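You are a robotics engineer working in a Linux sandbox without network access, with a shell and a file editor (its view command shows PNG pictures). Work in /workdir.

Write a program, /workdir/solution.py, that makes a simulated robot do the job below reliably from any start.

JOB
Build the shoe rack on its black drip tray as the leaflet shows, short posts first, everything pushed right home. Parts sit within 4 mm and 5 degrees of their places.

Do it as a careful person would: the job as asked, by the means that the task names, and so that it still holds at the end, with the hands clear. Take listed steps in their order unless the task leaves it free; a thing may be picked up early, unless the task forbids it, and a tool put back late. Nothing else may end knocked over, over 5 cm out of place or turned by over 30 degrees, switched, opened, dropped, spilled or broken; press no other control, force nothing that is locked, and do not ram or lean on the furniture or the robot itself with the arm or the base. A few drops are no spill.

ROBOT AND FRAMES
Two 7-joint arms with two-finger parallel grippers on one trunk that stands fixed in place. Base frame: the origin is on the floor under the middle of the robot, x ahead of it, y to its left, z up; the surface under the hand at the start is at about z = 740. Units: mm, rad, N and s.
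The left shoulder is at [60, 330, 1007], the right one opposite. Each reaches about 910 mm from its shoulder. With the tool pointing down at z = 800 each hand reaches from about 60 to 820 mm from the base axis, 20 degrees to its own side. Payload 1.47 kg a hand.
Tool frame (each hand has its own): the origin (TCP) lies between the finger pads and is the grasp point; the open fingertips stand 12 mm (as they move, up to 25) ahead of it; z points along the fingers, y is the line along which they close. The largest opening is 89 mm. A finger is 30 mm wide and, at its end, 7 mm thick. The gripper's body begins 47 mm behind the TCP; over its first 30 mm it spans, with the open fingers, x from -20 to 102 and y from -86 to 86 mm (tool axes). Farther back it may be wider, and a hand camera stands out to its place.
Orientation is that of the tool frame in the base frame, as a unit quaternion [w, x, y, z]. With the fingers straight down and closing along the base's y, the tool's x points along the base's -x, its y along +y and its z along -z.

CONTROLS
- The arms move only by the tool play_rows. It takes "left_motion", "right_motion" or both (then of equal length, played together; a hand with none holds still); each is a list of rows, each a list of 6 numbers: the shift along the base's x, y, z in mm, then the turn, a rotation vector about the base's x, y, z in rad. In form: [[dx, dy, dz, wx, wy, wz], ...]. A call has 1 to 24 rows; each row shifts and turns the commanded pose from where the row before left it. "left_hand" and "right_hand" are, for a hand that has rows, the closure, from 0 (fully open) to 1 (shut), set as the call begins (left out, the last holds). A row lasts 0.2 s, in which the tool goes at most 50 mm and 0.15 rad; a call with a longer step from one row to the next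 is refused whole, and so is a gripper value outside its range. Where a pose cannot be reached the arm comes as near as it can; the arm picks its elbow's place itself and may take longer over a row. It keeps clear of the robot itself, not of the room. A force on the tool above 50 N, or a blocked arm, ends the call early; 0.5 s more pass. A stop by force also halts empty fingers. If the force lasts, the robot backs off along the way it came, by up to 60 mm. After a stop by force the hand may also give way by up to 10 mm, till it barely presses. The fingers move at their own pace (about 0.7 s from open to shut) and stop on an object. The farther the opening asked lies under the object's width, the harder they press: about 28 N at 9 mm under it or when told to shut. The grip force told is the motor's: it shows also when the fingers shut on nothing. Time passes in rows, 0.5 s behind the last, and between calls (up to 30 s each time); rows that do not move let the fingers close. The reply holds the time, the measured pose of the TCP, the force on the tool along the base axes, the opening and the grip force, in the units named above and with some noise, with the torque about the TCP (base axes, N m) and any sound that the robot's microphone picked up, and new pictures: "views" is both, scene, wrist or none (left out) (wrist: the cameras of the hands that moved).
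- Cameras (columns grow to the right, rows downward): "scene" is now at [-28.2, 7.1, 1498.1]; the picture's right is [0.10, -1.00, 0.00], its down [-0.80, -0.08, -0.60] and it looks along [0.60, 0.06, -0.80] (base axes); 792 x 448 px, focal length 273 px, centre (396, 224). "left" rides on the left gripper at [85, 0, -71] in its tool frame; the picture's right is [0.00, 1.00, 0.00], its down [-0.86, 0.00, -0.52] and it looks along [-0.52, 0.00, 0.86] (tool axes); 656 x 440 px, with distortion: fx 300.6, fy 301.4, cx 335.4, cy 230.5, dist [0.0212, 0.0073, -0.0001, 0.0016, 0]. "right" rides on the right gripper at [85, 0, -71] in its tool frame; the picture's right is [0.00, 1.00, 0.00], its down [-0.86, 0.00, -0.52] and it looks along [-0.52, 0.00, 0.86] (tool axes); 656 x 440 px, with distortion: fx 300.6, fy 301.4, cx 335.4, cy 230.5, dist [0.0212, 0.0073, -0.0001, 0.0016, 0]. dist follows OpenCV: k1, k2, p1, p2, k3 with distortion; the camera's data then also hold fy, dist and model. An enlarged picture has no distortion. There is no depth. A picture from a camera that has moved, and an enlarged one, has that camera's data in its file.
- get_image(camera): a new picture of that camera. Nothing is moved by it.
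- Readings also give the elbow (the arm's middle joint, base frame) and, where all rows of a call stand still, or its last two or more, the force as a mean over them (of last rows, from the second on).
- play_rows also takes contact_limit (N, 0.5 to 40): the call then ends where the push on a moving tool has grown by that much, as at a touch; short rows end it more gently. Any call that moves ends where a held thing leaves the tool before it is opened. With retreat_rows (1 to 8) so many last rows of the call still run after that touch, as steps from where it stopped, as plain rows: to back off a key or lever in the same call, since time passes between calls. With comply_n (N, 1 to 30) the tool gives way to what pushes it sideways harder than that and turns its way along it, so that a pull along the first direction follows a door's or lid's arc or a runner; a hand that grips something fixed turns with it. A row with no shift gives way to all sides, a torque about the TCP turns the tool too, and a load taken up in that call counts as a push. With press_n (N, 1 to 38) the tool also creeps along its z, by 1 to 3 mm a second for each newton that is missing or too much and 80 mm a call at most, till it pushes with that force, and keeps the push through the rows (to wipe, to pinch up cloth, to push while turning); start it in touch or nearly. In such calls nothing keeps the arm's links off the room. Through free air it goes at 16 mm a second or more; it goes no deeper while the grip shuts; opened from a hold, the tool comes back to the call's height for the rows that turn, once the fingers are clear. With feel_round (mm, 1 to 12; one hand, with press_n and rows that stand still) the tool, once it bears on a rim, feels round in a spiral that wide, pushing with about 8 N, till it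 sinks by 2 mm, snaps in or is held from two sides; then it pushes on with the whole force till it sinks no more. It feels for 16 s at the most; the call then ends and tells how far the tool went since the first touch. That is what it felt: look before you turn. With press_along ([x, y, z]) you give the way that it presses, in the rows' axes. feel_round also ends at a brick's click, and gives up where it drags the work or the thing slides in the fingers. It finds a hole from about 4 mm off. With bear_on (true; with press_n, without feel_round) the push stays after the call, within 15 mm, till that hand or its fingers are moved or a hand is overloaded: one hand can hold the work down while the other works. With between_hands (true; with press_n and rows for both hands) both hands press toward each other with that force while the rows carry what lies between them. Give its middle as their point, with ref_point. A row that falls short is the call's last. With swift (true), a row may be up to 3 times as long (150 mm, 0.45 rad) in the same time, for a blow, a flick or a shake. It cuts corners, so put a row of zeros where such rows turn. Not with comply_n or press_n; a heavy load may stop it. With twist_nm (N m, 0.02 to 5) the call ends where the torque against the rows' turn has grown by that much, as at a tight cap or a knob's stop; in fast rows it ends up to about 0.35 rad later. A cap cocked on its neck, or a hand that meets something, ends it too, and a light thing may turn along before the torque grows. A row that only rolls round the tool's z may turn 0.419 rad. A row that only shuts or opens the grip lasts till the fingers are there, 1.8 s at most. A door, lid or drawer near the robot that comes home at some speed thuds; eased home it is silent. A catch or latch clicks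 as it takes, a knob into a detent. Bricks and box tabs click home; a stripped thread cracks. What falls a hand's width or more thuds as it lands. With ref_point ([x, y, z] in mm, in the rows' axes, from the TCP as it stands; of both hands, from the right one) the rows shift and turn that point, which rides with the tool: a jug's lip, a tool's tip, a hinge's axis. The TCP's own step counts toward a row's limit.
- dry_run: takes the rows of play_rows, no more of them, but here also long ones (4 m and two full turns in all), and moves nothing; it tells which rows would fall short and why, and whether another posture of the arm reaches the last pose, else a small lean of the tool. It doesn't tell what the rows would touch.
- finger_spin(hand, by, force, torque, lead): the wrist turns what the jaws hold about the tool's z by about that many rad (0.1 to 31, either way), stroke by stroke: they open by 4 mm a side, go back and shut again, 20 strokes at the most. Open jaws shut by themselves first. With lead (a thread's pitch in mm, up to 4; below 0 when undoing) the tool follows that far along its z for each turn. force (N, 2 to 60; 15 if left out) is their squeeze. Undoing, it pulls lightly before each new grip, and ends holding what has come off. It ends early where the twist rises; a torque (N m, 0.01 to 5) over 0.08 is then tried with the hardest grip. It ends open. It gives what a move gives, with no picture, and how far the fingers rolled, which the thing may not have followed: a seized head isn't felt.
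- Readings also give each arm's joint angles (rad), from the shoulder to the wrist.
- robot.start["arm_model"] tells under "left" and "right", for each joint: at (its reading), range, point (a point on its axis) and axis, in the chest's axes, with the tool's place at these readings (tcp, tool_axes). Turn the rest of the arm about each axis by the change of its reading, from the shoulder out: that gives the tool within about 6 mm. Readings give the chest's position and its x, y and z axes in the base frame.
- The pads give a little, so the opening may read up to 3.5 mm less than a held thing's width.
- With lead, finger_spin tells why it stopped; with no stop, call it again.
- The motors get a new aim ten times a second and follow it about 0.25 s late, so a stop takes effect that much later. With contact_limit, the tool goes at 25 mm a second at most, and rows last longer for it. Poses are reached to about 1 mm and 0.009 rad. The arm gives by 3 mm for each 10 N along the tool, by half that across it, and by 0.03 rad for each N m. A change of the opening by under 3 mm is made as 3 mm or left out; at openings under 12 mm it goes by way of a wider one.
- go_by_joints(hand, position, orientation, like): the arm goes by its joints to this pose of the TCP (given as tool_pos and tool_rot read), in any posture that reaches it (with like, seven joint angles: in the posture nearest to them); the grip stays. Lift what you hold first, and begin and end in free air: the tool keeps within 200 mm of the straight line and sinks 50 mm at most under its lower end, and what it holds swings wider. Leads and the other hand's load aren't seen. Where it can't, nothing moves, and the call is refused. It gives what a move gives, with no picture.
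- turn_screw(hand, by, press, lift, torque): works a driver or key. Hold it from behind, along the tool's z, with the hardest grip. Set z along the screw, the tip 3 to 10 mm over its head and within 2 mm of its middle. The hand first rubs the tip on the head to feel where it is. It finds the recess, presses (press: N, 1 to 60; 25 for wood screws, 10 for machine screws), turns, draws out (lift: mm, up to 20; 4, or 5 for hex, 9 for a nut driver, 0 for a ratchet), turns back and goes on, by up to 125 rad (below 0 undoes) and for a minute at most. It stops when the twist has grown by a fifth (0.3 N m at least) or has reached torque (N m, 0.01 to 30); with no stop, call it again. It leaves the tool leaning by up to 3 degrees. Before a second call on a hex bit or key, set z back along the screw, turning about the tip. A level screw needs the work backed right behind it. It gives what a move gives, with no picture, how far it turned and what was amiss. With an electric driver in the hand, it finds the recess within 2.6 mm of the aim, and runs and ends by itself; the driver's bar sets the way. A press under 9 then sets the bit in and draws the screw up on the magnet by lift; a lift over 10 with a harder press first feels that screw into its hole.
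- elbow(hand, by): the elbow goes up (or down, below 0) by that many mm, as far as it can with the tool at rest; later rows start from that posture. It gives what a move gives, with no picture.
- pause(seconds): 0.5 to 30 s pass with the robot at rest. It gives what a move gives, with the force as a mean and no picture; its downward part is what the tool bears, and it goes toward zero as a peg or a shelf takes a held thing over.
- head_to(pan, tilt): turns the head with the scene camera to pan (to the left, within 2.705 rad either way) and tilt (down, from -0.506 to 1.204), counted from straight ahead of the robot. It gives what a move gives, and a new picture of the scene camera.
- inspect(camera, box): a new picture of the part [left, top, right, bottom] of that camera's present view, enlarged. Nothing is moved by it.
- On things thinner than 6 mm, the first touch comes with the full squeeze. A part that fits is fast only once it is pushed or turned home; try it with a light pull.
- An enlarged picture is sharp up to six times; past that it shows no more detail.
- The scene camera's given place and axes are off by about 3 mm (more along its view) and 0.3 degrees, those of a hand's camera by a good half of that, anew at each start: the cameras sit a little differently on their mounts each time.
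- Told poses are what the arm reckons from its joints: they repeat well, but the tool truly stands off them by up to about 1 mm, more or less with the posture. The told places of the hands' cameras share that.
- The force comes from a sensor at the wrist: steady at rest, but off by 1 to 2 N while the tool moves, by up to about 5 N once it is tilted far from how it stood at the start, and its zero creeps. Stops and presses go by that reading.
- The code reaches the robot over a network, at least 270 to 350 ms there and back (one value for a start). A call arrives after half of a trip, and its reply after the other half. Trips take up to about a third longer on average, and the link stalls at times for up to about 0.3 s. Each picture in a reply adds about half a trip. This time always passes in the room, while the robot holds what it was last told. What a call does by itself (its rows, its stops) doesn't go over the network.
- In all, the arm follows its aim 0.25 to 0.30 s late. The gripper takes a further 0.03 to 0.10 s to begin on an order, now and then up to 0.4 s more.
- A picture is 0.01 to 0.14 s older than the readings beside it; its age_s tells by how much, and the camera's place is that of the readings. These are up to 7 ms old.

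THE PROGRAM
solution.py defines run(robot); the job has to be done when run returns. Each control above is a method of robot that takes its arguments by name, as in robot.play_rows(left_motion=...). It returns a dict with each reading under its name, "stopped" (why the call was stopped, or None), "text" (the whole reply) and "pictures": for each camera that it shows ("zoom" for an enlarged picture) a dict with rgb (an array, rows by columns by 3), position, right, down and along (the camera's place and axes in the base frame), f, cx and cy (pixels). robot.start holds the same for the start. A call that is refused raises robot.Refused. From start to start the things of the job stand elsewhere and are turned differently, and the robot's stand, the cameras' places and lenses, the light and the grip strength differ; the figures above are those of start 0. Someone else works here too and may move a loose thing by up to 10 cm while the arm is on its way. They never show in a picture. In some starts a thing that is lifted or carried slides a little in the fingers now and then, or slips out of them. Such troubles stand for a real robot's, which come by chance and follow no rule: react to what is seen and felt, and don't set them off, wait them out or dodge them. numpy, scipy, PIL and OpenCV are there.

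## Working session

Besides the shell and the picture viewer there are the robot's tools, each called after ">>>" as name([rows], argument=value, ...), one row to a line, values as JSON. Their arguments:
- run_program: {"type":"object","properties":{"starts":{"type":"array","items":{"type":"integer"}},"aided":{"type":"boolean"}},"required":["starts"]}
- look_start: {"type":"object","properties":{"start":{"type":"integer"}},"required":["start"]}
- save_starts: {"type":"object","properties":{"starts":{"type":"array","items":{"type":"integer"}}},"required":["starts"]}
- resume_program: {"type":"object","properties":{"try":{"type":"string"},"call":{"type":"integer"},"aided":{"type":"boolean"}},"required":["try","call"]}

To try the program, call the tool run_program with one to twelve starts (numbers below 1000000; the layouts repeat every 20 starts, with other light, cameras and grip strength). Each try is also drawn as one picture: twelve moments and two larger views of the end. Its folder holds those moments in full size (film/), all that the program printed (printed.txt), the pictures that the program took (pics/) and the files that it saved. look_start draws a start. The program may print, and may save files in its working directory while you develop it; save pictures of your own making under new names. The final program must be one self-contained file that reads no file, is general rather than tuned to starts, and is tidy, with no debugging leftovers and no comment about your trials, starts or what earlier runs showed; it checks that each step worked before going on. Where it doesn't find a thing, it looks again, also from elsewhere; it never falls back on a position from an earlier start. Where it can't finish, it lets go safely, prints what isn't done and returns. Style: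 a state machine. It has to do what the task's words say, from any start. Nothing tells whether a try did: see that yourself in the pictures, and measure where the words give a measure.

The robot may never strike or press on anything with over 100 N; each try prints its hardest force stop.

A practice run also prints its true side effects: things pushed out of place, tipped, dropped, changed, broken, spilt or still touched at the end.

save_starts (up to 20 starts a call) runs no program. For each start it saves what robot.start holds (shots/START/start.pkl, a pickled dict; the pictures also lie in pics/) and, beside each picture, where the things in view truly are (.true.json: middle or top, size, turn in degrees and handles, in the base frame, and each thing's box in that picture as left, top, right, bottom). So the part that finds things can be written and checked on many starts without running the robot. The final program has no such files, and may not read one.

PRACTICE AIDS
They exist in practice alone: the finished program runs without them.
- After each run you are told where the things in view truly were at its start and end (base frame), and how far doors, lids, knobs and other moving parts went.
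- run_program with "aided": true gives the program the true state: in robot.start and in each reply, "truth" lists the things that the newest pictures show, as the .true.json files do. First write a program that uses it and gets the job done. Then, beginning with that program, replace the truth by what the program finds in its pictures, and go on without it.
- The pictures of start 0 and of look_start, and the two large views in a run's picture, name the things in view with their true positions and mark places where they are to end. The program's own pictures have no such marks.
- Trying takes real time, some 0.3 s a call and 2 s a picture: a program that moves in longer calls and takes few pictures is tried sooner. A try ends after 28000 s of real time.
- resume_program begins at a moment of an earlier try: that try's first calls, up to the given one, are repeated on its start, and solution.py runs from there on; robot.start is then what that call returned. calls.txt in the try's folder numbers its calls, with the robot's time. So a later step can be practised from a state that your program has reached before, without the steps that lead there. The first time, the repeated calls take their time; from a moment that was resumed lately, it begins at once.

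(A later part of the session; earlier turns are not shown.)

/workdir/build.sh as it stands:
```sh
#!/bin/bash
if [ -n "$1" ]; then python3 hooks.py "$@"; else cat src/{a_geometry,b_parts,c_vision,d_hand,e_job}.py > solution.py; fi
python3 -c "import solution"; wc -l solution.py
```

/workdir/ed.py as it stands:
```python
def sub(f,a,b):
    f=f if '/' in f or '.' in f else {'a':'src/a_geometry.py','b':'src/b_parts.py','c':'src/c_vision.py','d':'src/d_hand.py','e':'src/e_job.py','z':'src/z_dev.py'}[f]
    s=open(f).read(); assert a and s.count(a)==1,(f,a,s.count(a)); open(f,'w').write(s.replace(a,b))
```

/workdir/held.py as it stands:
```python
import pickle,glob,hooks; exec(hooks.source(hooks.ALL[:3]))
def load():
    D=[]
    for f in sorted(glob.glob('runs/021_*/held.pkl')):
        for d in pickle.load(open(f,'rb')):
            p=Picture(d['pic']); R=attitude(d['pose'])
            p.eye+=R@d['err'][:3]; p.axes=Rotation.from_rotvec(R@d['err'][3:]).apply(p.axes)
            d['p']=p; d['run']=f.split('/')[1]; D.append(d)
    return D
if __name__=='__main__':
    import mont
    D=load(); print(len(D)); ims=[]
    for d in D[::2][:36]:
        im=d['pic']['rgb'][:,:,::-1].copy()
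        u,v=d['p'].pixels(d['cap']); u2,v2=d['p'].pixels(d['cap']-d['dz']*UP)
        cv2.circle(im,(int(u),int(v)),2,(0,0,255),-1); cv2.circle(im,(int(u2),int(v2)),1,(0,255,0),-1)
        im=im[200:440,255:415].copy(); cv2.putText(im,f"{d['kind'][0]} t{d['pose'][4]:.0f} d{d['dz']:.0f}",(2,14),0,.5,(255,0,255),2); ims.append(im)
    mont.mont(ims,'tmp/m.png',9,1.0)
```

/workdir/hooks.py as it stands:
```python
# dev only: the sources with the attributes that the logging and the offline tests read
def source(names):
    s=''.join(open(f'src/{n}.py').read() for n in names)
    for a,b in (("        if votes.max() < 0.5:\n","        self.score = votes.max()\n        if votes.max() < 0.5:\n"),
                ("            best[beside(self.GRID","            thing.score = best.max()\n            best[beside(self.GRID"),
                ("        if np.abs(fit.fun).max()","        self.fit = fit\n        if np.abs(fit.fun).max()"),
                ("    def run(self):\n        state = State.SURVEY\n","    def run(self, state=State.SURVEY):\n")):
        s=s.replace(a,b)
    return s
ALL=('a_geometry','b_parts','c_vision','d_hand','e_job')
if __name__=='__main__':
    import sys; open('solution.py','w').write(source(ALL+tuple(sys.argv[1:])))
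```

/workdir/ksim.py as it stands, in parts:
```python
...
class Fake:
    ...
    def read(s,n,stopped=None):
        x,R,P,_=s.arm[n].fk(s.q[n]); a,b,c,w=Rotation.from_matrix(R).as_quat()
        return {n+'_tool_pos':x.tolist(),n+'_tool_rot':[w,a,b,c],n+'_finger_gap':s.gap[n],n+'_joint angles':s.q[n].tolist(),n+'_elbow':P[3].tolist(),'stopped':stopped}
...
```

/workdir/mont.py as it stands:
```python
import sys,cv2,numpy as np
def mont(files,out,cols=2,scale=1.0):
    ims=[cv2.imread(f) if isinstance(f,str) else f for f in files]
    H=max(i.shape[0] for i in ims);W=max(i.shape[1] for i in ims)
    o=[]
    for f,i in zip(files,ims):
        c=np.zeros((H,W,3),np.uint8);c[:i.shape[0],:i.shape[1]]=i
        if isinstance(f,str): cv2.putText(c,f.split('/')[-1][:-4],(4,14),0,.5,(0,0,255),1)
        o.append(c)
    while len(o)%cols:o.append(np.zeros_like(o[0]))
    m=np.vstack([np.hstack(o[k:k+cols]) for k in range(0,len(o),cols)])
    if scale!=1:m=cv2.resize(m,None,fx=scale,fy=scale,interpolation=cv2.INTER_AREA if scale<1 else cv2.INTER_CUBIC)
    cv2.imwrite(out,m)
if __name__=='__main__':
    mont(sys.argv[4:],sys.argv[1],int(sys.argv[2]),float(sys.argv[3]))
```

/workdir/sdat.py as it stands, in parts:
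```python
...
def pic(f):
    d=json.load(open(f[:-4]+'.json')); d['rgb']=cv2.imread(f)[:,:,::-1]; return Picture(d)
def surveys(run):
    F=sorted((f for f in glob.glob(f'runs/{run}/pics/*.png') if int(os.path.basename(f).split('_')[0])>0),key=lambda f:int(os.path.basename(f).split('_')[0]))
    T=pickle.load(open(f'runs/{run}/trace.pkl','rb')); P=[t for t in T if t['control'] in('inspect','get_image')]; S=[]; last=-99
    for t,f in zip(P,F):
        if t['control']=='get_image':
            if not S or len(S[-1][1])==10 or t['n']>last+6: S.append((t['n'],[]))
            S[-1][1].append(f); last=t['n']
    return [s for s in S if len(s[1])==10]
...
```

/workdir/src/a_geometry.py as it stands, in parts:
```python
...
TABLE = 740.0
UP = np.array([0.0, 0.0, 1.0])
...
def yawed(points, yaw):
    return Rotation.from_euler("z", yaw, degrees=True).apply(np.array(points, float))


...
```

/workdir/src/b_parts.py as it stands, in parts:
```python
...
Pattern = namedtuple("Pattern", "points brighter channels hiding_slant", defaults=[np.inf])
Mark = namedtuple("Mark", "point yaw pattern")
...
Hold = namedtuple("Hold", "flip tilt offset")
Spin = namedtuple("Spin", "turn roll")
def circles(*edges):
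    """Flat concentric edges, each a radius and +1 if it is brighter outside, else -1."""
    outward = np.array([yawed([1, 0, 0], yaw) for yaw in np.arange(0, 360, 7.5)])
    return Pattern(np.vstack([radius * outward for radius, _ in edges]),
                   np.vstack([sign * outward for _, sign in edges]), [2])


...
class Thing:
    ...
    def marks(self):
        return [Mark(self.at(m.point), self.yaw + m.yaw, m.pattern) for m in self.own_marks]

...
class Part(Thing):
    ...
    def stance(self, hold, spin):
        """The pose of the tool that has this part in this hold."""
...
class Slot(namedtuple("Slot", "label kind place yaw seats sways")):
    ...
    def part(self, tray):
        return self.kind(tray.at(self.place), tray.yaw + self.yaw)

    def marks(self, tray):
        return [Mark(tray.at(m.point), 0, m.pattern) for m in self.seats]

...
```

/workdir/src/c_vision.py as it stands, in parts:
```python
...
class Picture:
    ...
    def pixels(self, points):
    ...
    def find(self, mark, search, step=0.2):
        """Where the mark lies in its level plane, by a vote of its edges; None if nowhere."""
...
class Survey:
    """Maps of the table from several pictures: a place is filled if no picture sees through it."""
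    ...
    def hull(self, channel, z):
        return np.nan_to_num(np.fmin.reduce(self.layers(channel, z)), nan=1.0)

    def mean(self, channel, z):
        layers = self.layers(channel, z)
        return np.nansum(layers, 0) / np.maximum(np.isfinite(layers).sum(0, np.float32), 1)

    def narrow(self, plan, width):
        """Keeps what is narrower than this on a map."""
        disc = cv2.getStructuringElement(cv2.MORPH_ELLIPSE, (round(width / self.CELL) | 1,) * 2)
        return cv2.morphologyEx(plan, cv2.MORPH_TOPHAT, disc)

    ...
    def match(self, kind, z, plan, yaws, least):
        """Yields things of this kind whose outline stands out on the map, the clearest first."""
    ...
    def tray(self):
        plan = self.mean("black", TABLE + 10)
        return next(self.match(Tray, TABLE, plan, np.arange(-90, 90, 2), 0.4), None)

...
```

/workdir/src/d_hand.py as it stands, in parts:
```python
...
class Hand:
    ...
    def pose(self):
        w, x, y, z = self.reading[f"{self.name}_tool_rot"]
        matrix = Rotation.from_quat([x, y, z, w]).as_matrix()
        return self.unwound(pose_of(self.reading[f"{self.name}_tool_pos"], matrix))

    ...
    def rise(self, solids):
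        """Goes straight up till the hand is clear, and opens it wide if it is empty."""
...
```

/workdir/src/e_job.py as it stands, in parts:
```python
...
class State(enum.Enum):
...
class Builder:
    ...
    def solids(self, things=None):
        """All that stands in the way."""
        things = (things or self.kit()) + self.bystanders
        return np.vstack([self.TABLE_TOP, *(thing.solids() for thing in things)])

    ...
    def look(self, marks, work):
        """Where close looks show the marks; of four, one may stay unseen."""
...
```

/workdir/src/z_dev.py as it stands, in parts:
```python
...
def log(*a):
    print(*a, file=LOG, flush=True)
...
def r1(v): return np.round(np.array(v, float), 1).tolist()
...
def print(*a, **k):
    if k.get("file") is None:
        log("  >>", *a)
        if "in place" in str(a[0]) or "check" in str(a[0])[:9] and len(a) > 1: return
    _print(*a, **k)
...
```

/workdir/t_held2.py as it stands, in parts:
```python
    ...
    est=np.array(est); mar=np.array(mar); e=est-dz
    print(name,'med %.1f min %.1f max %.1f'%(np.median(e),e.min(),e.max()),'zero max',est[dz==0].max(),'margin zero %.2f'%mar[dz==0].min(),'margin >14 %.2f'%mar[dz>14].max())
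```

```bash
cd /workdir && cat > t_held3.py <<'EOF'
from held import *
import mont
D=load(); dz=np.array([d['dz'] for d in D]); dz[62]=34
def held_pattern(r1=7.6,z1=-0.8,r2=8.0,z2=-3.8,step=15,lim=50):
    a=np.radians(np.linspace(-lim,lim,21)); b=np.radians(np.arange(0,360,step))
    P=[np.c_[r2*np.cos(a),r2*np.sin(a),z2+0*a],np.c_[-r1*np.cos(a),r1*np.sin(a),z1+0*a]]
    B=[np.c_[np.cos(a),np.sin(a),0*a],np.c_[-np.cos(a),np.sin(a),0*a]]
    P.append(np.c_[6.5*np.cos(b),6.5*np.sin(b),0*b]); B.append(-np.c_[np.cos(b),np.sin(b),0*b])
    return Pattern(np.vstack(P),np.vstack(B),[0,1,2])
S=np.arange(0,45,2.0); bad=set()
for name,p in (('a',held_pattern()),('b',held_pattern(7.4,-.8)),('c',held_pattern(7.6,-1.3,lim=65)),('d',held_pattern(step=24)),('e',held_pattern(7.4,-1,7.8,-4.2,24,60)),('f',held_pattern(7.4,-1,7.8,-4.2,15,60))):
    est=[];mar=[]
    for d in D:
        c=[]
        for s in S:
            d['p'].find(Mark(d['cap']-s*UP,d['pose'][3],p),1.6,step=0.4); c.append(d['p'].score)
        c=np.array(c); est.append(S[c.argmax()]); mar.append(c[S<11].max()-c[S>11].max())
    est=np.array(est); mar=np.array(mar); e=est-dz
    k=np.where(dz==0)[0]; k=k[np.argsort(mar[k])[:3]]; bad|=set(k)
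    print(name,'med %.1f min %.1f max %.1f'%(np.median(e),e.min(),e.max()),'zero max',est[dz==0].max(),'margin zero',mar[k].round(2),k,'margin >15 %.2f'%mar[dz>15].max())
ims=[]
for k in sorted(bad):
    d=D[k]; im=d['pic']['rgb'][:,:,::-1].copy(); u,v=d['p'].pixels(d['cap']); cv2.circle(im,(int(u),int(v)),1,(0,0,255),-1)
    im=im[270:440,275:395].copy(); cv2.putText(im,f"{k} {d['kind'][0]} t{d['pose'][4]:.0f}",(2,14),0,.5,(255,0,255),1); ims.append(im)
mont.mont(ims,'tmp/m.png',len(ims),1.6)
EOF
python3 t_held3.py
```

```text
a med 2.0 min -0.4 max 7.9 zero max 4.0 margin zero [0.17 0.22 0.24] [57 72 30] margin >15 -0.21
b med 2.0 min -1.2 max 7.9 zero max 4.0 margin zero [0.19 0.21 0.23] [57 30 72] margin >15 -0.17
c med 2.0 min -3.2 max 7.0 zero max 4.0 margin zero [0.15 0.18 0.21] [57 72 33] margin >15 -0.19
d med 2.2 min -0.4 max 9.0 zero max 4.0 margin zero [0.22 0.28 0.28] [57 30  3] margin >15 -0.21
e med 1.3 min -2.7 max 6.0 zero max 2.0 margin zero [0.22 0.29 0.3 ] [72 30 57] margin >15 -0.11
f med 1.4 min -3.2 max 5.9 zero max 2.0 margin zero [0.15 0.18 0.23] [72 57 30] margin >15 -0.11
```

```bash
cd /workdir && cat > tmp/e21.py <<'EOF'
from ed import sub
sub('b','''Hold = namedtuple("Hold", "flip tilt offset")''','''Hold = namedtuple("Hold", "flip tilt offset sag", defaults=[0])''')
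sub('b','''def circles(*edges):
    """Flat concentric edges, each a radius and +1 if it is brighter outside, else -1."""
    outward = np.array([yawed([1, 0, 0], yaw) for yaw in np.arange(0, 360, 7.5)])
    return Pattern(np.vstack([radius * outward for radius, _ in edges]),
                   np.vstack([sign * outward for _, sign in edges]), [2])
''','''def arcs(*edges):
    """Concentric edges, each a radius, a height, +1 if brighter outside, else -1, and angles."""
    edges = np.array([yawed([(radius, 0, z), (sign, 0, 0)], angle)
                      for radius, z, sign, angles in edges for angle in angles])
    return Pattern(edges[:, 0], edges[:, 1], [2])
''')
sub('b','''RING = circles((10.25, 1), (12.5, -1))
CAP = circles((6.5, -1))._replace(hiding_slant=0.26)
''','''ROUND = np.arange(0, 360, 7.5)
RING = arcs((10.25, 0, 1, ROUND), (12.5, 0, -1, ROUND))
CAP = arcs((6.5, 0, -1, ROUND))._replace(hiding_slant=0.26)
HELD_CAP = arcs((6.5, 0, -1, ROUND[::3]), (7.9, -4, 1, range(-55, 56, 5)),
                (7.5, -1, 1, range(125, 236, 5)))._replace(channels=[0, 1, 2])
''')
sub('b','depth = self.tip_height + 16.5','depth = self.tip_height + hold.sag + 16.5')
sub('c','''    def find(self, mark, search, step=0.2):
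        """Where the mark lies in its level plane, by a vote of its edges; None if nowhere."""
''','''    def votes(self, mark, search, step):
        """How well the mark's edges agree with the picture at each shift in its level plane."""
''')
sub('c','''        if votes.max() < 0.5:
''','''        return votes

    def find(self, mark, search, step=0.2):
        """Where the mark lies in its level plane; None if nowhere."""
        votes, half = self.votes(mark, search, step), round(search / step)
        if votes.max() < 0.5:
''')
sub('e','''        hand, part, hold = self.move.hand, self.move.part, self.move.hold
''','''        hand, part, hold = self.move.hand, self.move.part, self.move.hold._replace(sag=0)
''')
sub('e','''        move.hand.rise(self.solids())
        return State.AIM
''','''        move.hand.rise(self.solids())
        if isinstance(part, Post):
            self.note_slide()
        return State.AIM

    def note_slide(self):
        """Looks how far at the least the lifted post has slid in the fingers, and allows for it."""
        move, hand, post = self.move, self.move.hand, self.move.part
        cap = post.marks()[0].point + (hand.pose - post.stance(move.hold, move.take))[:3]
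        picture = hand.picture()
        slide = max(range(0, 46, 2), key=lambda slide: picture.votes(
            Mark(cap - slide * UP, hand.pose[3], HELD_CAP), 1.6, 0.4).max())
        move.hold = move.hold._replace(sag=max(slide - 6, 0))
        hand.load = post.load(post.stance(move.hold, move.take))
''')
sub('e','''    def look(self, marks, work):
        """Where close looks show the marks; of four, one may stay unseen."""
''','''    def look(self, marks, work, spare=False):
        """Where close looks show the marks; if one can be spared, None stands for it."""
''')
sub('e','''                if len(marks) < 4 or any(point is None for point in seen):
''','''                if not spare or any(point is None for point in seen):
''')
sub('e','''            seen = self.look(marks, move.goal.stance(move.hold, move.put))
''','''            spare = len(marks) > 2 or (len(marks) == 2 and self.tray.measured)
            seen = self.look(marks, move.goal.stance(move.hold, move.put), spare)
''')
sub('z','''        if name == "fetch":
            log("  part was", r1(m.part.middle), round(m.part.yaw, 1), "gap", m.hand.opening)''','''        if name == "fetch":
            log("  part was", r1(m.part.middle), round(m.part.yaw, 1), "gap", m.hand.opening, *(["SAG", m.hold.sag] if m.hold.sag else []))''')
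EOF
python3 tmp/e21.py 2>/dev/null || python3 -c "exec(open('tmp/e21.py').read())"; ./build.sh z_dev; cat > t_held4.py <<'EOF'
from held import *
D=load(); dz=np.array([d['dz'] for d in D]); dz[62]=34
est=np.array([max(range(0,46,2),key=lambda s:d['p'].votes(Mark(d['cap']-s*UP,d['pose'][3],HELD_CAP),1.6,0.4).max()) for d in D])
r=dz-np.maximum(est-6,0); print('residual',r.min().round(1),r.max().round(1),'zero',est[dz==0].max())
EOF
python3 t_held4.py; sed -n '1,66p' ksim.py | cut -c1-200 | sed -n '44,66p'
```

```text
1515 solution.py
residual -1.0 7.2 zero 4
    def go_by_joints(s,hand,position,orientation,like):
        w,a,b,c=orientation; old=s.q[hand]; s.q[hand],e=s.arm[hand].ik(like,np.array(position),Rotation.from_quat([a,b,c,w]).as_matrix(),200)
        s.stat['up']=max(s.stat['up'],np.abs(old-s.q[hand]).max() if s.B.built else 0); s.homeq=s.q[hand]; return s.read(hand)
def fake_sight(self,mark,work,solids,slant=(0,0),leeway=True):
    self.travel(self.viewpoint(mark.point,work,solids,slant,leeway),solids)
    return self.pose[:3]+attitude(self.pose)@self.mount,mark.point
Hand.sight=fake_sight
_print=print
MSG=[]
def print(*a,**k):
    if 'in place' not in str(a[0]) and 'check' not in str(a[0]) and 'built' not in str(a[0]): MSG.append(str(a[0]))
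PULLS=[]
_route=Hand.route; _steer=Hand.steer; RT={}
def route(s,goal,solids,pull):
    p=_route(s,goal,solids,pull)
    if pull==0: RT.clear()
    RT[pull]=p; return p
def steer(s,path,onward,solids):
    for pull,p in RT.items():
        if pull and path.base is p and len(path)==15: PULLS.append(f'{s.name[0]}{len(s.robot.B.built)}:{pull}/{RT[0][:,2].mean()-p[:,2].mean():.0f}')
    return _steer(s,path,onward,solids)
Hand.route=route; Hand.steer=steer
def sim(k):
```

```bash
cd /workdir
cat > tmp/e22.py <<'EOF'
from ed import sub
sub('b','''class Sleeve(Part):''','''class FallenRail(Part):
    """A rail on its face or on its back. The fingers take it across the edges of its web."""

    name = "fallen side rail"
    width, opening, half_height, tip_height = 28, 50, 17, -13
    shape = ((0, 0, 87, 13, 1, 17), *((x, 0, 11, 21, 1, 17) for x in (-98, 98)))
    holds = tuple(Hold(0, tilt, 0) for tilt in (0, 12, 25))
    spins = (Spin(0, 0), Spin(180, 0))
    balls = tuple((x, y, 0, 18) for x in range(-98, 99, 14) for y in (-8, 8))


class Sleeve(Part):''')
EOF
python3 -c "exec(open('tmp/e22.py').read())"; cat > t_fall.py <<'EOF'
import sys
from sdat import *
def both(S):
    blue = S.mean("blue", TABLE + 22) > 0.3
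    plan = S.narrow(S.hull("grey", TABLE + 22), 60) * blue * S.table
    R=list(itertools.islice(S.match(Rail,TABLE+22,plan,np.arange(0,360,3),0.3),6)); F=list(itertools.islice(S.match(FallenRail,TABLE+17,plan,np.arange(0,180,3),0.25),6))
    return plan,R,F
if __name__=='__main__':
  ims=[]
  for a in sys.argv[1:]:
    run,k=a.split(':'); n,files=surveys(run)[int(k)]
    S=Survey([pic(f) for f in files]); plan,R,F=both(S); o=[]
    for r in R:
        f=min(F,key=lambda f:np.linalg.norm(f.middle-r.middle)) if F else None
        if r.middle[1]>150: o.append(f"{r.middle[:2].astype(int).tolist()} {r.score:.2f}/"+(f"{f.score:.2f} y{f.yaw:.0f}" if f is not None and np.linalg.norm(f.middle-r.middle)<30 else '-'))
    print(a,*o,sep=' | ')
    ims.append(cv2.cvtColor((plan[30:350,440:750][::-1,::-1]*255).astype(np.uint8),cv2.COLOR_GRAY2BGR))
  import mont; mont.mont(ims[:4],'tmp/m.png',4,1.0)
EOF
python3 t_fall.py 019_start203:0 019_start203:1 019_start203:3 019_start203:5 019_start203:7 020_start322:0 020_start326:0 020_start329:0 020_start339:0 020_start336:0
```

```text
019_start203:0 | [550, 322] 0.90/0.65 y0 | [548, 422] 0.90/0.64 y0 | [512, 236] 0.88/0.67 y0 | [392, 472] 0.86/0.68 y177 | [568, 368] 0.30/-
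019_start203:1 | [550, 322] 0.89/0.64 y0 | [390, 508] 0.61/0.92 y171 | [416, 480] 0.34/-
019_start203:3 | [550, 322] 0.90/0.63 y0 | [390, 508] 0.60/0.91 y171 | [416, 480] 0.34/-
019_start203:5 | [550, 322] 0.90/0.64 y0 | [390, 508] 0.61/0.91 y171 | [416, 480] 0.34/-
019_start203:7 | [550, 322] 0.90/0.62 y0 | [390, 508] 0.60/0.91 y171 | [416, 480] 0.34/-
020_start322:0 | [482, 400] 0.89/0.62 y0 | [436, 510] 0.88/0.70 y0 | [646, 462] 0.83/0.66 y0 | [502, 650] 0.76/0.69 y27 | [408, 574] 0.34/-
020_start326:0 | [598, 468] 0.89/0.64 y3 | [526, 556] 0.86/0.67 y6 | [626, 400] 0.85/0.62 y6 | [472, 666] 0.69/0.73 y9 | [552, 502] 0.35/- | [512, 502] 0.31/0.26 y150
020_start329:0 | [674, 456] 0.82/0.72 y168 | [690, 334] 0.82/0.66 y171 | [676, 574] 0.76/0.72 y0 | [660, 656] 0.65/0.74 y174 | [630, 602] 0.33/- | [696, 614] 0.32/0.28 y33
020_start339:0 | [568, 250] 0.88/0.69 y0 | [596, 400] 0.87/0.64 y174 | [620, 482] 0.82/0.69 y12 | [354, 470] 0.81/0.60 y90 | [442, 432] 0.30/0.26 y0
020_start336:0 | [514, 430] 0.88/0.63 y0 | [542, 504] 0.87/0.64 y12 | [572, 344] 0.86/0.59 y168 | [478, 652] 0.75/0.72 y156 | [532, 384] 0.35/- | [564, 458] 0.34/-
```

```bash
cd /workdir && ls && wc -l src/*.py && cat build.sh && cat src/a_geometry.py src/b_parts.py
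```

```text
__pycache__
ana.py
build.sh
ds.py
dv.py
ed.py
fin.py
held.py
hooks.py
jumps.py
kall.sh
kin.py
ksim.py
log.txt
mont.py
old
pics
resume.py
rf.py
runs
sdat.py
shots
sl.sh
slides.py
solution.py
src
start0
sv.py
t_by.py
t_cap.py
t_cap2.py
t_cap3.py
t_cap4.py
t_dip.py
t_fall.py
t_held.py
t_held2.py
t_held3.py
t_held4.py
t_inhand.py
t_land.py
t_leaf.py
t_map.py
t_plan.py
t_plan2.py
t_snap.py
t_survey.py
t_sv.py
t_sv2.py
t_touch.py
t_tube.py
tmp
tr.py
ut.py
  111 src/a_geometry.py
  251 src/b_parts.py
  159 src/c_vision.py
  410 src/d_hand.py
  438 src/e_job.py
    1 src/start0.py
   33 src/x_held.py
   17 src/x_reach.py
  155 src/z_dev.py
 1575 total
#!/bin/bash
if [ -n "$1" ]; then python3 hooks.py "$@"; else cat src/{a_geometry,b_parts,c_vision,d_hand,e_job}.py > solution.py; fi
python3 -c "import solution"; wc -l solution.py
"""Builds the two-tier shoe rack on its drip tray, in the leaflet's order.

The wrist cameras map the table and are calibrated on the tray's sockets. A state machine then
takes one part after another: plan, fetch, aim, seat, check. Units: mm, degrees, N.

A pose is the six numbers x, y, z, heading, tilt, roll. With no angles the fingers point down and
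the camera is on the far side; tilt swings the fingers toward the heading, and roll turns the tool
about the heading. A solid is an upright prism over a rounded box: x, y, yaw, half length, half
width, corner radius, top.
"""
import contextlib
import copy
import enum
import functools
import itertools
from collections import Counter, namedtuple
from dataclasses import dataclass

import cv2
import numpy as np
from scipy.optimize import least_squares, linear_sum_assignment
from scipy.spatial.transform import Rotation

TABLE = 740.0
UP = np.array([0.0, 0.0, 1.0])
RISE = np.array([0.0, 0.0, 1.0, 0.0, 0.0, 0.0])
FINGERS_DOWN = np.diag([1.0, -1.0, -1.0])
FULL_OPENING = 89.0


class Trouble(Exception):
    """A step did not work out."""


class Unseen(Trouble):
    """A mark could not be seen where it was expected."""


# ---------------------------------------------------------------------------------- geometry

def unit(vectors):
    return vectors / np.linalg.norm(vectors, axis=-1, keepdims=True)


def wrap(angle):
    return (angle + 180) % 360 - 180


def yawed(points, yaw):
    return Rotation.from_euler("z", yaw, degrees=True).apply(np.array(points, float))


def attitude(poses):
    """Rotation matrices of the tool for one pose or a list of poses."""
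    angles = np.asarray(poses, float)[..., [3, 5, 4]] * [1, 1, -1]
    return Rotation.from_euler("ZXY", angles, degrees=True).as_matrix() @ FINGERS_DOWN


def pose_of(position, matrix):
    heading, roll, nod = Rotation.from_matrix(matrix @ FINGERS_DOWN).as_euler("ZXY", degrees=True)
    return np.array([*position, heading, -nod, roll])


def at_height(pose, z):
    return pose + (z - pose[2]) * RISE


def carried(balls, poses):
    """Where balls (x, y, z, radius in the tool frame) are at each of the poses."""
    centres = poses[:, None, :3] + balls[:, :3] @ attitude(poses).transpose(0, 2, 1)
    return np.dstack([centres, np.broadcast_to(balls[:, 3], centres.shape[:2])])


def box_balls(low, high, spacing):
    """Small balls that cover the faces of a box."""
    lines = [np.linspace(a, b, int(np.ceil((b - a) / spacing)) + 1) for a, b in zip(low, high)]
    return [(*point, spacing / 8) for point in itertools.product(*lines)
            if any(value in ends for value, ends in zip(point, zip(low, high)))]


def beside(points, solids):
    """Horizontal distance of each point from each solid, below zero inside."""
    dx, dy = points[..., 0, None] - solids[:, 0], points[..., 1, None] - solids[:, 1]
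    cos, sin = np.cos(np.radians(solids[:, 2])), np.sin(np.radians(solids[:, 2]))
    along = np.maximum(np.abs(dx * cos + dy * sin) - solids[:, 3], 0)
    across = np.maximum(np.abs(dy * cos - dx * sin) - solids[:, 4], 0)
    return np.hypot(along, across) - solids[:, 5]


def clearance(balls, solids):
    """The smallest gap between the balls and the solids."""
    aside = np.maximum(beside(balls, solids), 0)
    above = np.maximum(balls[..., 2, None] - solids[:, 6], 0)
    return (np.hypot(aside, above) - balls[..., 3, None]).min()


def lift_needed(balls, solids, margin):
    """How far the balls must rise to pass over the solids with this margin."""
    reach = balls[..., 3, None] + margin
    aside = np.maximum(beside(balls, solids), 0)
    lift = solids[:, 6] + np.sqrt(np.maximum(reach**2 - aside**2, 0)) - balls[..., 2, None]
    return lift.max(where=aside < reach, initial=-np.inf)


def crossing(rays, z):
    """The point nearest to the rays (origin, direction); at height z where they leave that open."""
    pulls = [(np.eye(3) - np.outer(way, way), origin) for origin, way in rays]
    pulls.append((0.002 * np.outer(UP, UP), z * UP))
    return np.linalg.solve(sum(pull for pull, _ in pulls), sum(pull @ to for pull, to in pulls))


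# ---------------------------------------------------------------------------------- parts

# Edges that a camera can pin down: points, the directions in which it gets brighter there, the
# colour channels that show them best, and the slant of view from which an edge hides its dark side.
Pattern = namedtuple("Pattern", "points brighter channels hiding_slant", defaults=[np.inf])
Mark = namedtuple("Mark", "point yaw pattern")
# How a part lies in the fingers, and a way to turn the hand round the part that leaves it so.
Hold = namedtuple("Hold", "flip tilt offset sag", defaults=[0])
Spin = namedtuple("Spin", "turn roll")


def arcs(*edges):
    """Concentric edges, each a radius, a height, +1 if brighter outside, else -1, and angles."""
    edges = np.array([yawed([(radius, 0, z), (sign, 0, 0)], angle)
                      for radius, z, sign, angles in edges for angle in angles])
    return Pattern(edges[:, 0], edges[:, 1], [2])


def tube_end():
    """The outline of a lying tube's black cap: against the steel, at its face and its sides."""
    edges = [(-3.8, 8 * np.sin(a), 8 * np.cos(a), -1, 0) for a in np.linspace(-0.9, 0.9, 28)]
    edges += [(0.3, y, 0, 1, 0) for y in np.linspace(-5.5, 5.5, 16)]
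    edges += [(x, side * y, 0, out, side * 0.9) for side in (-1, 1)
              for x, y, out in np.linspace((-3.2, 7.9, -0.1), (-0.8, 7.2, 0.6), 10)]
    edges = np.array(edges)
    return Pattern(edges[:, :3], unit(np.c_[edges[:, 3:], 0 * edges[:, 0]]), [0, 1, 2])


ROUND = np.arange(0, 360, 7.5)
RING = arcs((10.25, 0, 1, ROUND), (12.5, 0, -1, ROUND))
CAP = arcs((6.5, 0, -1, ROUND))._replace(hiding_slant=0.26)
HELD_CAP = arcs((6.5, 0, -1, ROUND[::3]), (7.9, -4, 1, range(-55, 56, 5)),
                (7.5, -1, 1, range(125, 236, 5)))._replace(channels=[0, 1, 2])
TUBE_END = tube_end()


class Thing:
    """Something that stands level at a place. Its shape and marks are in its own frame."""

    name = ""
    shape = ()          # x, y, half length, half width, corner radius, top
    own_marks = ()

    def __init__(self, middle, yaw=0.0):
        self.middle = np.array(middle, float)
        self.yaw = float(yaw)

    def at(self, points):
        return self.middle + yawed(points, self.yaw)

    def solids(self):
        return np.array([(*self.at((x, y, 0))[:2], self.yaw, *size, self.middle[2] + top)
                         for x, y, *size, top in self.shape])

    def marks(self):
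        return [Mark(self.at(m.point), self.yaw + m.yaw, m.pattern) for m in self.own_marks]

    def apart_from(self, other):
        return beside(other.middle, self.solids()).min() > 0

    def distance(self, other):
        """How far its marks lie from those of the other at the most."""
        return max(np.linalg.norm(a.point - b.point) for a, b in zip(self.marks(), other.marks()))

    def follow(self, expected, seen):
        """Shifts and turns this thing as the points have moved; returns the worst misfit."""
        old, new = (np.array(points)[:, :2] @ [1, 1j] for points in (expected, seen))
        turn = np.angle(np.vdot(old - old.mean(), new - new.mean())) if len(old) > 1 else 0.0
        moved = (np.append(old, self.middle[:2] @ [1, 1j]) - old.mean()) * np.exp(1j * turn)
        moved += new.mean()
        self.middle[:2] = moved[-1].real, moved[-1].imag
        self.yaw += np.degrees(turn)
        return np.abs(moved[:-1] - new).max()


class Tray(Thing):
    name = "tray"
    measured = False    # from close by
    corners = ((98, -160), (98, 160), (-98, -160), (-98, 160))
    shape = ((0, 0, 105, 167, 15, 14), *((x, y, 0, 0, 12.5, 28) for x, y in corners))
    own_marks = tuple(Mark((x, y, 28), 0, RING) for x, y in corners)


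class Holder(Thing):
    """The wooden bar in which the posts stand."""

    name = "post holder"
    shape = ((0, 0, 184, 21, 1, 28),)

    def posts(self, kind):
        """A post of this kind in each hole."""
        return [kind(self.at((44.5 * (hole - 3.5), 0, kind.half_height))) for hole in range(8)]


class Leaflet(Thing):
    """The card that leans back on its stand. Its place is the middle of its lower edge."""

    name = "leaflet"
    shape = tuple((95 + x / 2, 0, 95 - x / 2, 208, 1, 2 * x + 32) for x in range(0, 135, 15))


class Spool(Thing):
    name = "spool of thread"
    shape = ((0, 0, 0, 0, 30, 110),)


class Part(Thing):
    """A thing that the fingers take across its own y."""

    width = 16          # between the pads
    opening = 28        # of the fingers as they come and go
    half_height = 0     # from its middle to its underside
    push = 14           # that sends it home
    proud = 5.5         # if the hand stays this much too high, the part has not gone in
    slants = (-0.2, 0.2)    # of the views that show whether it is home
    tip_height = 0      # of the lowest corner of the fingertips over its middle
    grip_line = 0       # own y of the middle between the pads
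    holds = ()
    spins = (Spin(0, 0),)
    balls = ()

    def stance(self, hold, spin):
        """The pose of the tool that has this part in this hold."""
        pose = np.array([0, 0, 0, self.yaw + hold.flip + spin.turn, hold.tilt, spin.roll], float)
        tilt = np.radians(hold.tilt)
        depth = self.tip_height + hold.sag + 16.5 * np.cos(tilt) + 16 * abs(np.sin(tilt))
        grip = attitude(pose * [0, 0, 0, 1, 0, 1]) @ [hold.offset, 0, -depth]
        pose[:3] = self.at((0, self.grip_line, 0)) + grip - 8 * attitude(pose)[:, 2]
        return pose

    def load(self, pose):
        """Its balls in the frame of the tool that holds it at this pose."""
        balls = np.array(self.balls, float)
        balls[:, :3] = (self.at(balls[:, :3]) - pose[:3]) @ attitude(pose)
        return balls


class Post(Part):
    proud = 11
    holds = tuple(Hold(0, tilt, 0) for tilt in (0, 12, 22, 32, 42))
    spins = tuple(Spin(turn, 0) for turn in range(0, 360, 15))


class ShortPost(Post):
    name = "short post"
    half_height, tip_height = 35, -1
    shape = ((0, 0, 0, 0, 8, 35),)
    own_marks = (Mark((0, 0, 35), 0, CAP),)
    balls = tuple((0, 0, z, 8) for z in np.linspace(-27, 27, 7))


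class LongPost(Post):
    name = "long post"
    half_height, tip_height = 75, 28
    shape = ((0, 0, 0, 0, 8, 75),)
    own_marks = (Mark((0, 0, 75), 0, CAP),)
    balls = tuple((0, 0, z, 8) for z in np.linspace(-67, 67, 15))


class Rail(Part):
    """Its cradles face its own y. The fingers take it across the web and one cradle."""

    name = "side rail"
    width, opening, half_height, tip_height, grip_line = 26, 33, 22, -12, 9
    shape = ((0, 0, 88, 3, 1, 14), *((x, 0, 0, 0, 12.5, 22) for x in (-98, 98)),
             *((x, 12, 10.5, 9, 1, 14) for x in (-60, 0, 60)))
    own_marks = tuple(Mark((x, 0, 22), 0, RING) for x in (-98, 98))
    holds = tuple(Hold(flip, tilt, offset) for flip in (0, 180) for tilt in (-12, 0, 12, 25, 37)
                  for offset in (0, -60, 60) if tilt < 30 or offset >= 0)
    balls = (*((x, 0, z, 13) for x in (-98, 98) for z in (-10, 10)),
             *((x, 6, 0, 17) for x in range(-75, 76, 15)))


class FallenRail(Part):
    """A rail on its face or on its back. The fingers take it across the edges of its web."""

    name = "fallen side rail"
    width, opening, half_height, tip_height = 28, 50, 17, -13
    shape = ((0, 0, 87, 13, 1, 17), *((x, 0, 11, 21, 1, 17) for x in (-98, 98)))
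    holds = tuple(Hold(0, tilt, 0) for tilt in (0, 12, 25))
    spins = (Spin(0, 0), Spin(180, 0))
    balls = tuple((x, y, 0, 18) for x in range(-98, 99, 14) for y in (-8, 8))


class Sleeve(Part):
    """The end of a rail, by which the top tier can be drawn upright."""

    name = "sleeve"
    width, opening, half_height, tip_height = 25, 42, 22, -2
    shape = ((0, 0, 0, 0, 12.5, 22),)
    own_marks = (Mark((0, 0, 22), 0, RING),)
    holds = Post.holds
    spins = tuple(Spin(turn, roll) for turn in (0, 180) for roll in (0, -12, 12))


class Tube(Part):
    name = "shelf tube"
    opening, half_height, push, slants, tip_height = 34, 8, 5, (0,), -9
    shape = ((0, 0, 154, 7, 1, 8),)
    own_marks = (Mark((-155, 0, 0), 180, TUBE_END), Mark((155, 0, 0), 0, TUBE_END))
    holds = tuple(Hold(0, tilt, offset) for tilt in (0, 12, 25, 37) for offset in (0, -40))
    spins = tuple(Spin(turn, roll) for turn in (0, 180) for roll in (0, -12, 12, -24, 24, -36, 36))
    balls = tuple((x, 0, 0, 8) for x in np.linspace(-147, 147, 31))

    def swung(self, pose, shift, lift, dip):
        """Where the tool goes to shift this tube along itself, lift it and dip its front end."""
        turn = Rotation.from_rotvec(yawed((0, dip, 0), self.yaw), degrees=True).as_matrix()
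        position = self.at((shift, 0, lift)) + turn @ (pose[:3] - self.middle)
        return pose_of(position, turn @ attitude(pose))


class Slot(namedtuple("Slot", "label kind place yaw seats sways")):
    """A part's place in the tray's frame, and the marks of what carries it there.

    The joints have play, so seats that stand on the long posts may sway off their places.
    """

    def part(self, tray):
        return self.kind(tray.at(self.place), tray.yaw + self.yaw)

    def marks(self, tray):
        return [Mark(tray.at(m.point), 0, m.pattern) for m in self.seats]

    def entry(self, tray, seen):
        """Where the part has to go in, given where its seats are seen (None if not), and how much
        too close together they stand along it."""
        part, places = self.part(tray), np.array([mark.point for mark in self.marks(tray)])
        drifts = np.array([seen[k ^ 1] - places[k ^ 1] if point is None else point - places[k]
                           for k, point in enumerate(seen)])
        if self.kind is Tube:
            far = 0.5 + self.place[0] / 196
            places, drifts = ((1 - far) * both[::2] + far * both[1::2] for both in (places, drifts))
        part.follow(places, places + drifts)
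        return part, yawed(drifts[0] - drifts[-1], -part.yaw)[0]


def all_slots():
    """The slots in the order of the leaflet's steps; within a step the far ones come first."""
    for tier, post, foot, rim in (("lower", ShortPost, 4, 28), ("upper", LongPost, 78, 98)):
        top, sways = foot + 2 * post.half_height, post is LongPost
        for x, y in Tray.corners:
            label = f"{'far' if x > 0 else 'near'} {'left' if y > 0 else 'right'} {post.name}"
            socket = Mark((x, y, rim), 0, RING)
            yield Slot(label, post, (x, y, foot + post.half_height), 0, [socket], False)
        for side, y, yaw in (("right", -160, 0), ("left", 160, 180)):
            caps = [Mark((x, y, top), 0, CAP) for x in (-98, 98)]
            yield Slot(f"{tier} {side} rail", Rail, (0, y, top + 2), yaw, caps, sways)
        sleeves = [Mark((x, y, top + 24), 0, RING) for y in (-160, 160) for x in (-98, 98)]
        for row, x in (("far", 60), ("middle", 0), ("near", -60)):
            yield Slot(f"{tier} {row} tube", Tube, (x, 0, top + 6), 90, sleeves, sways)
```

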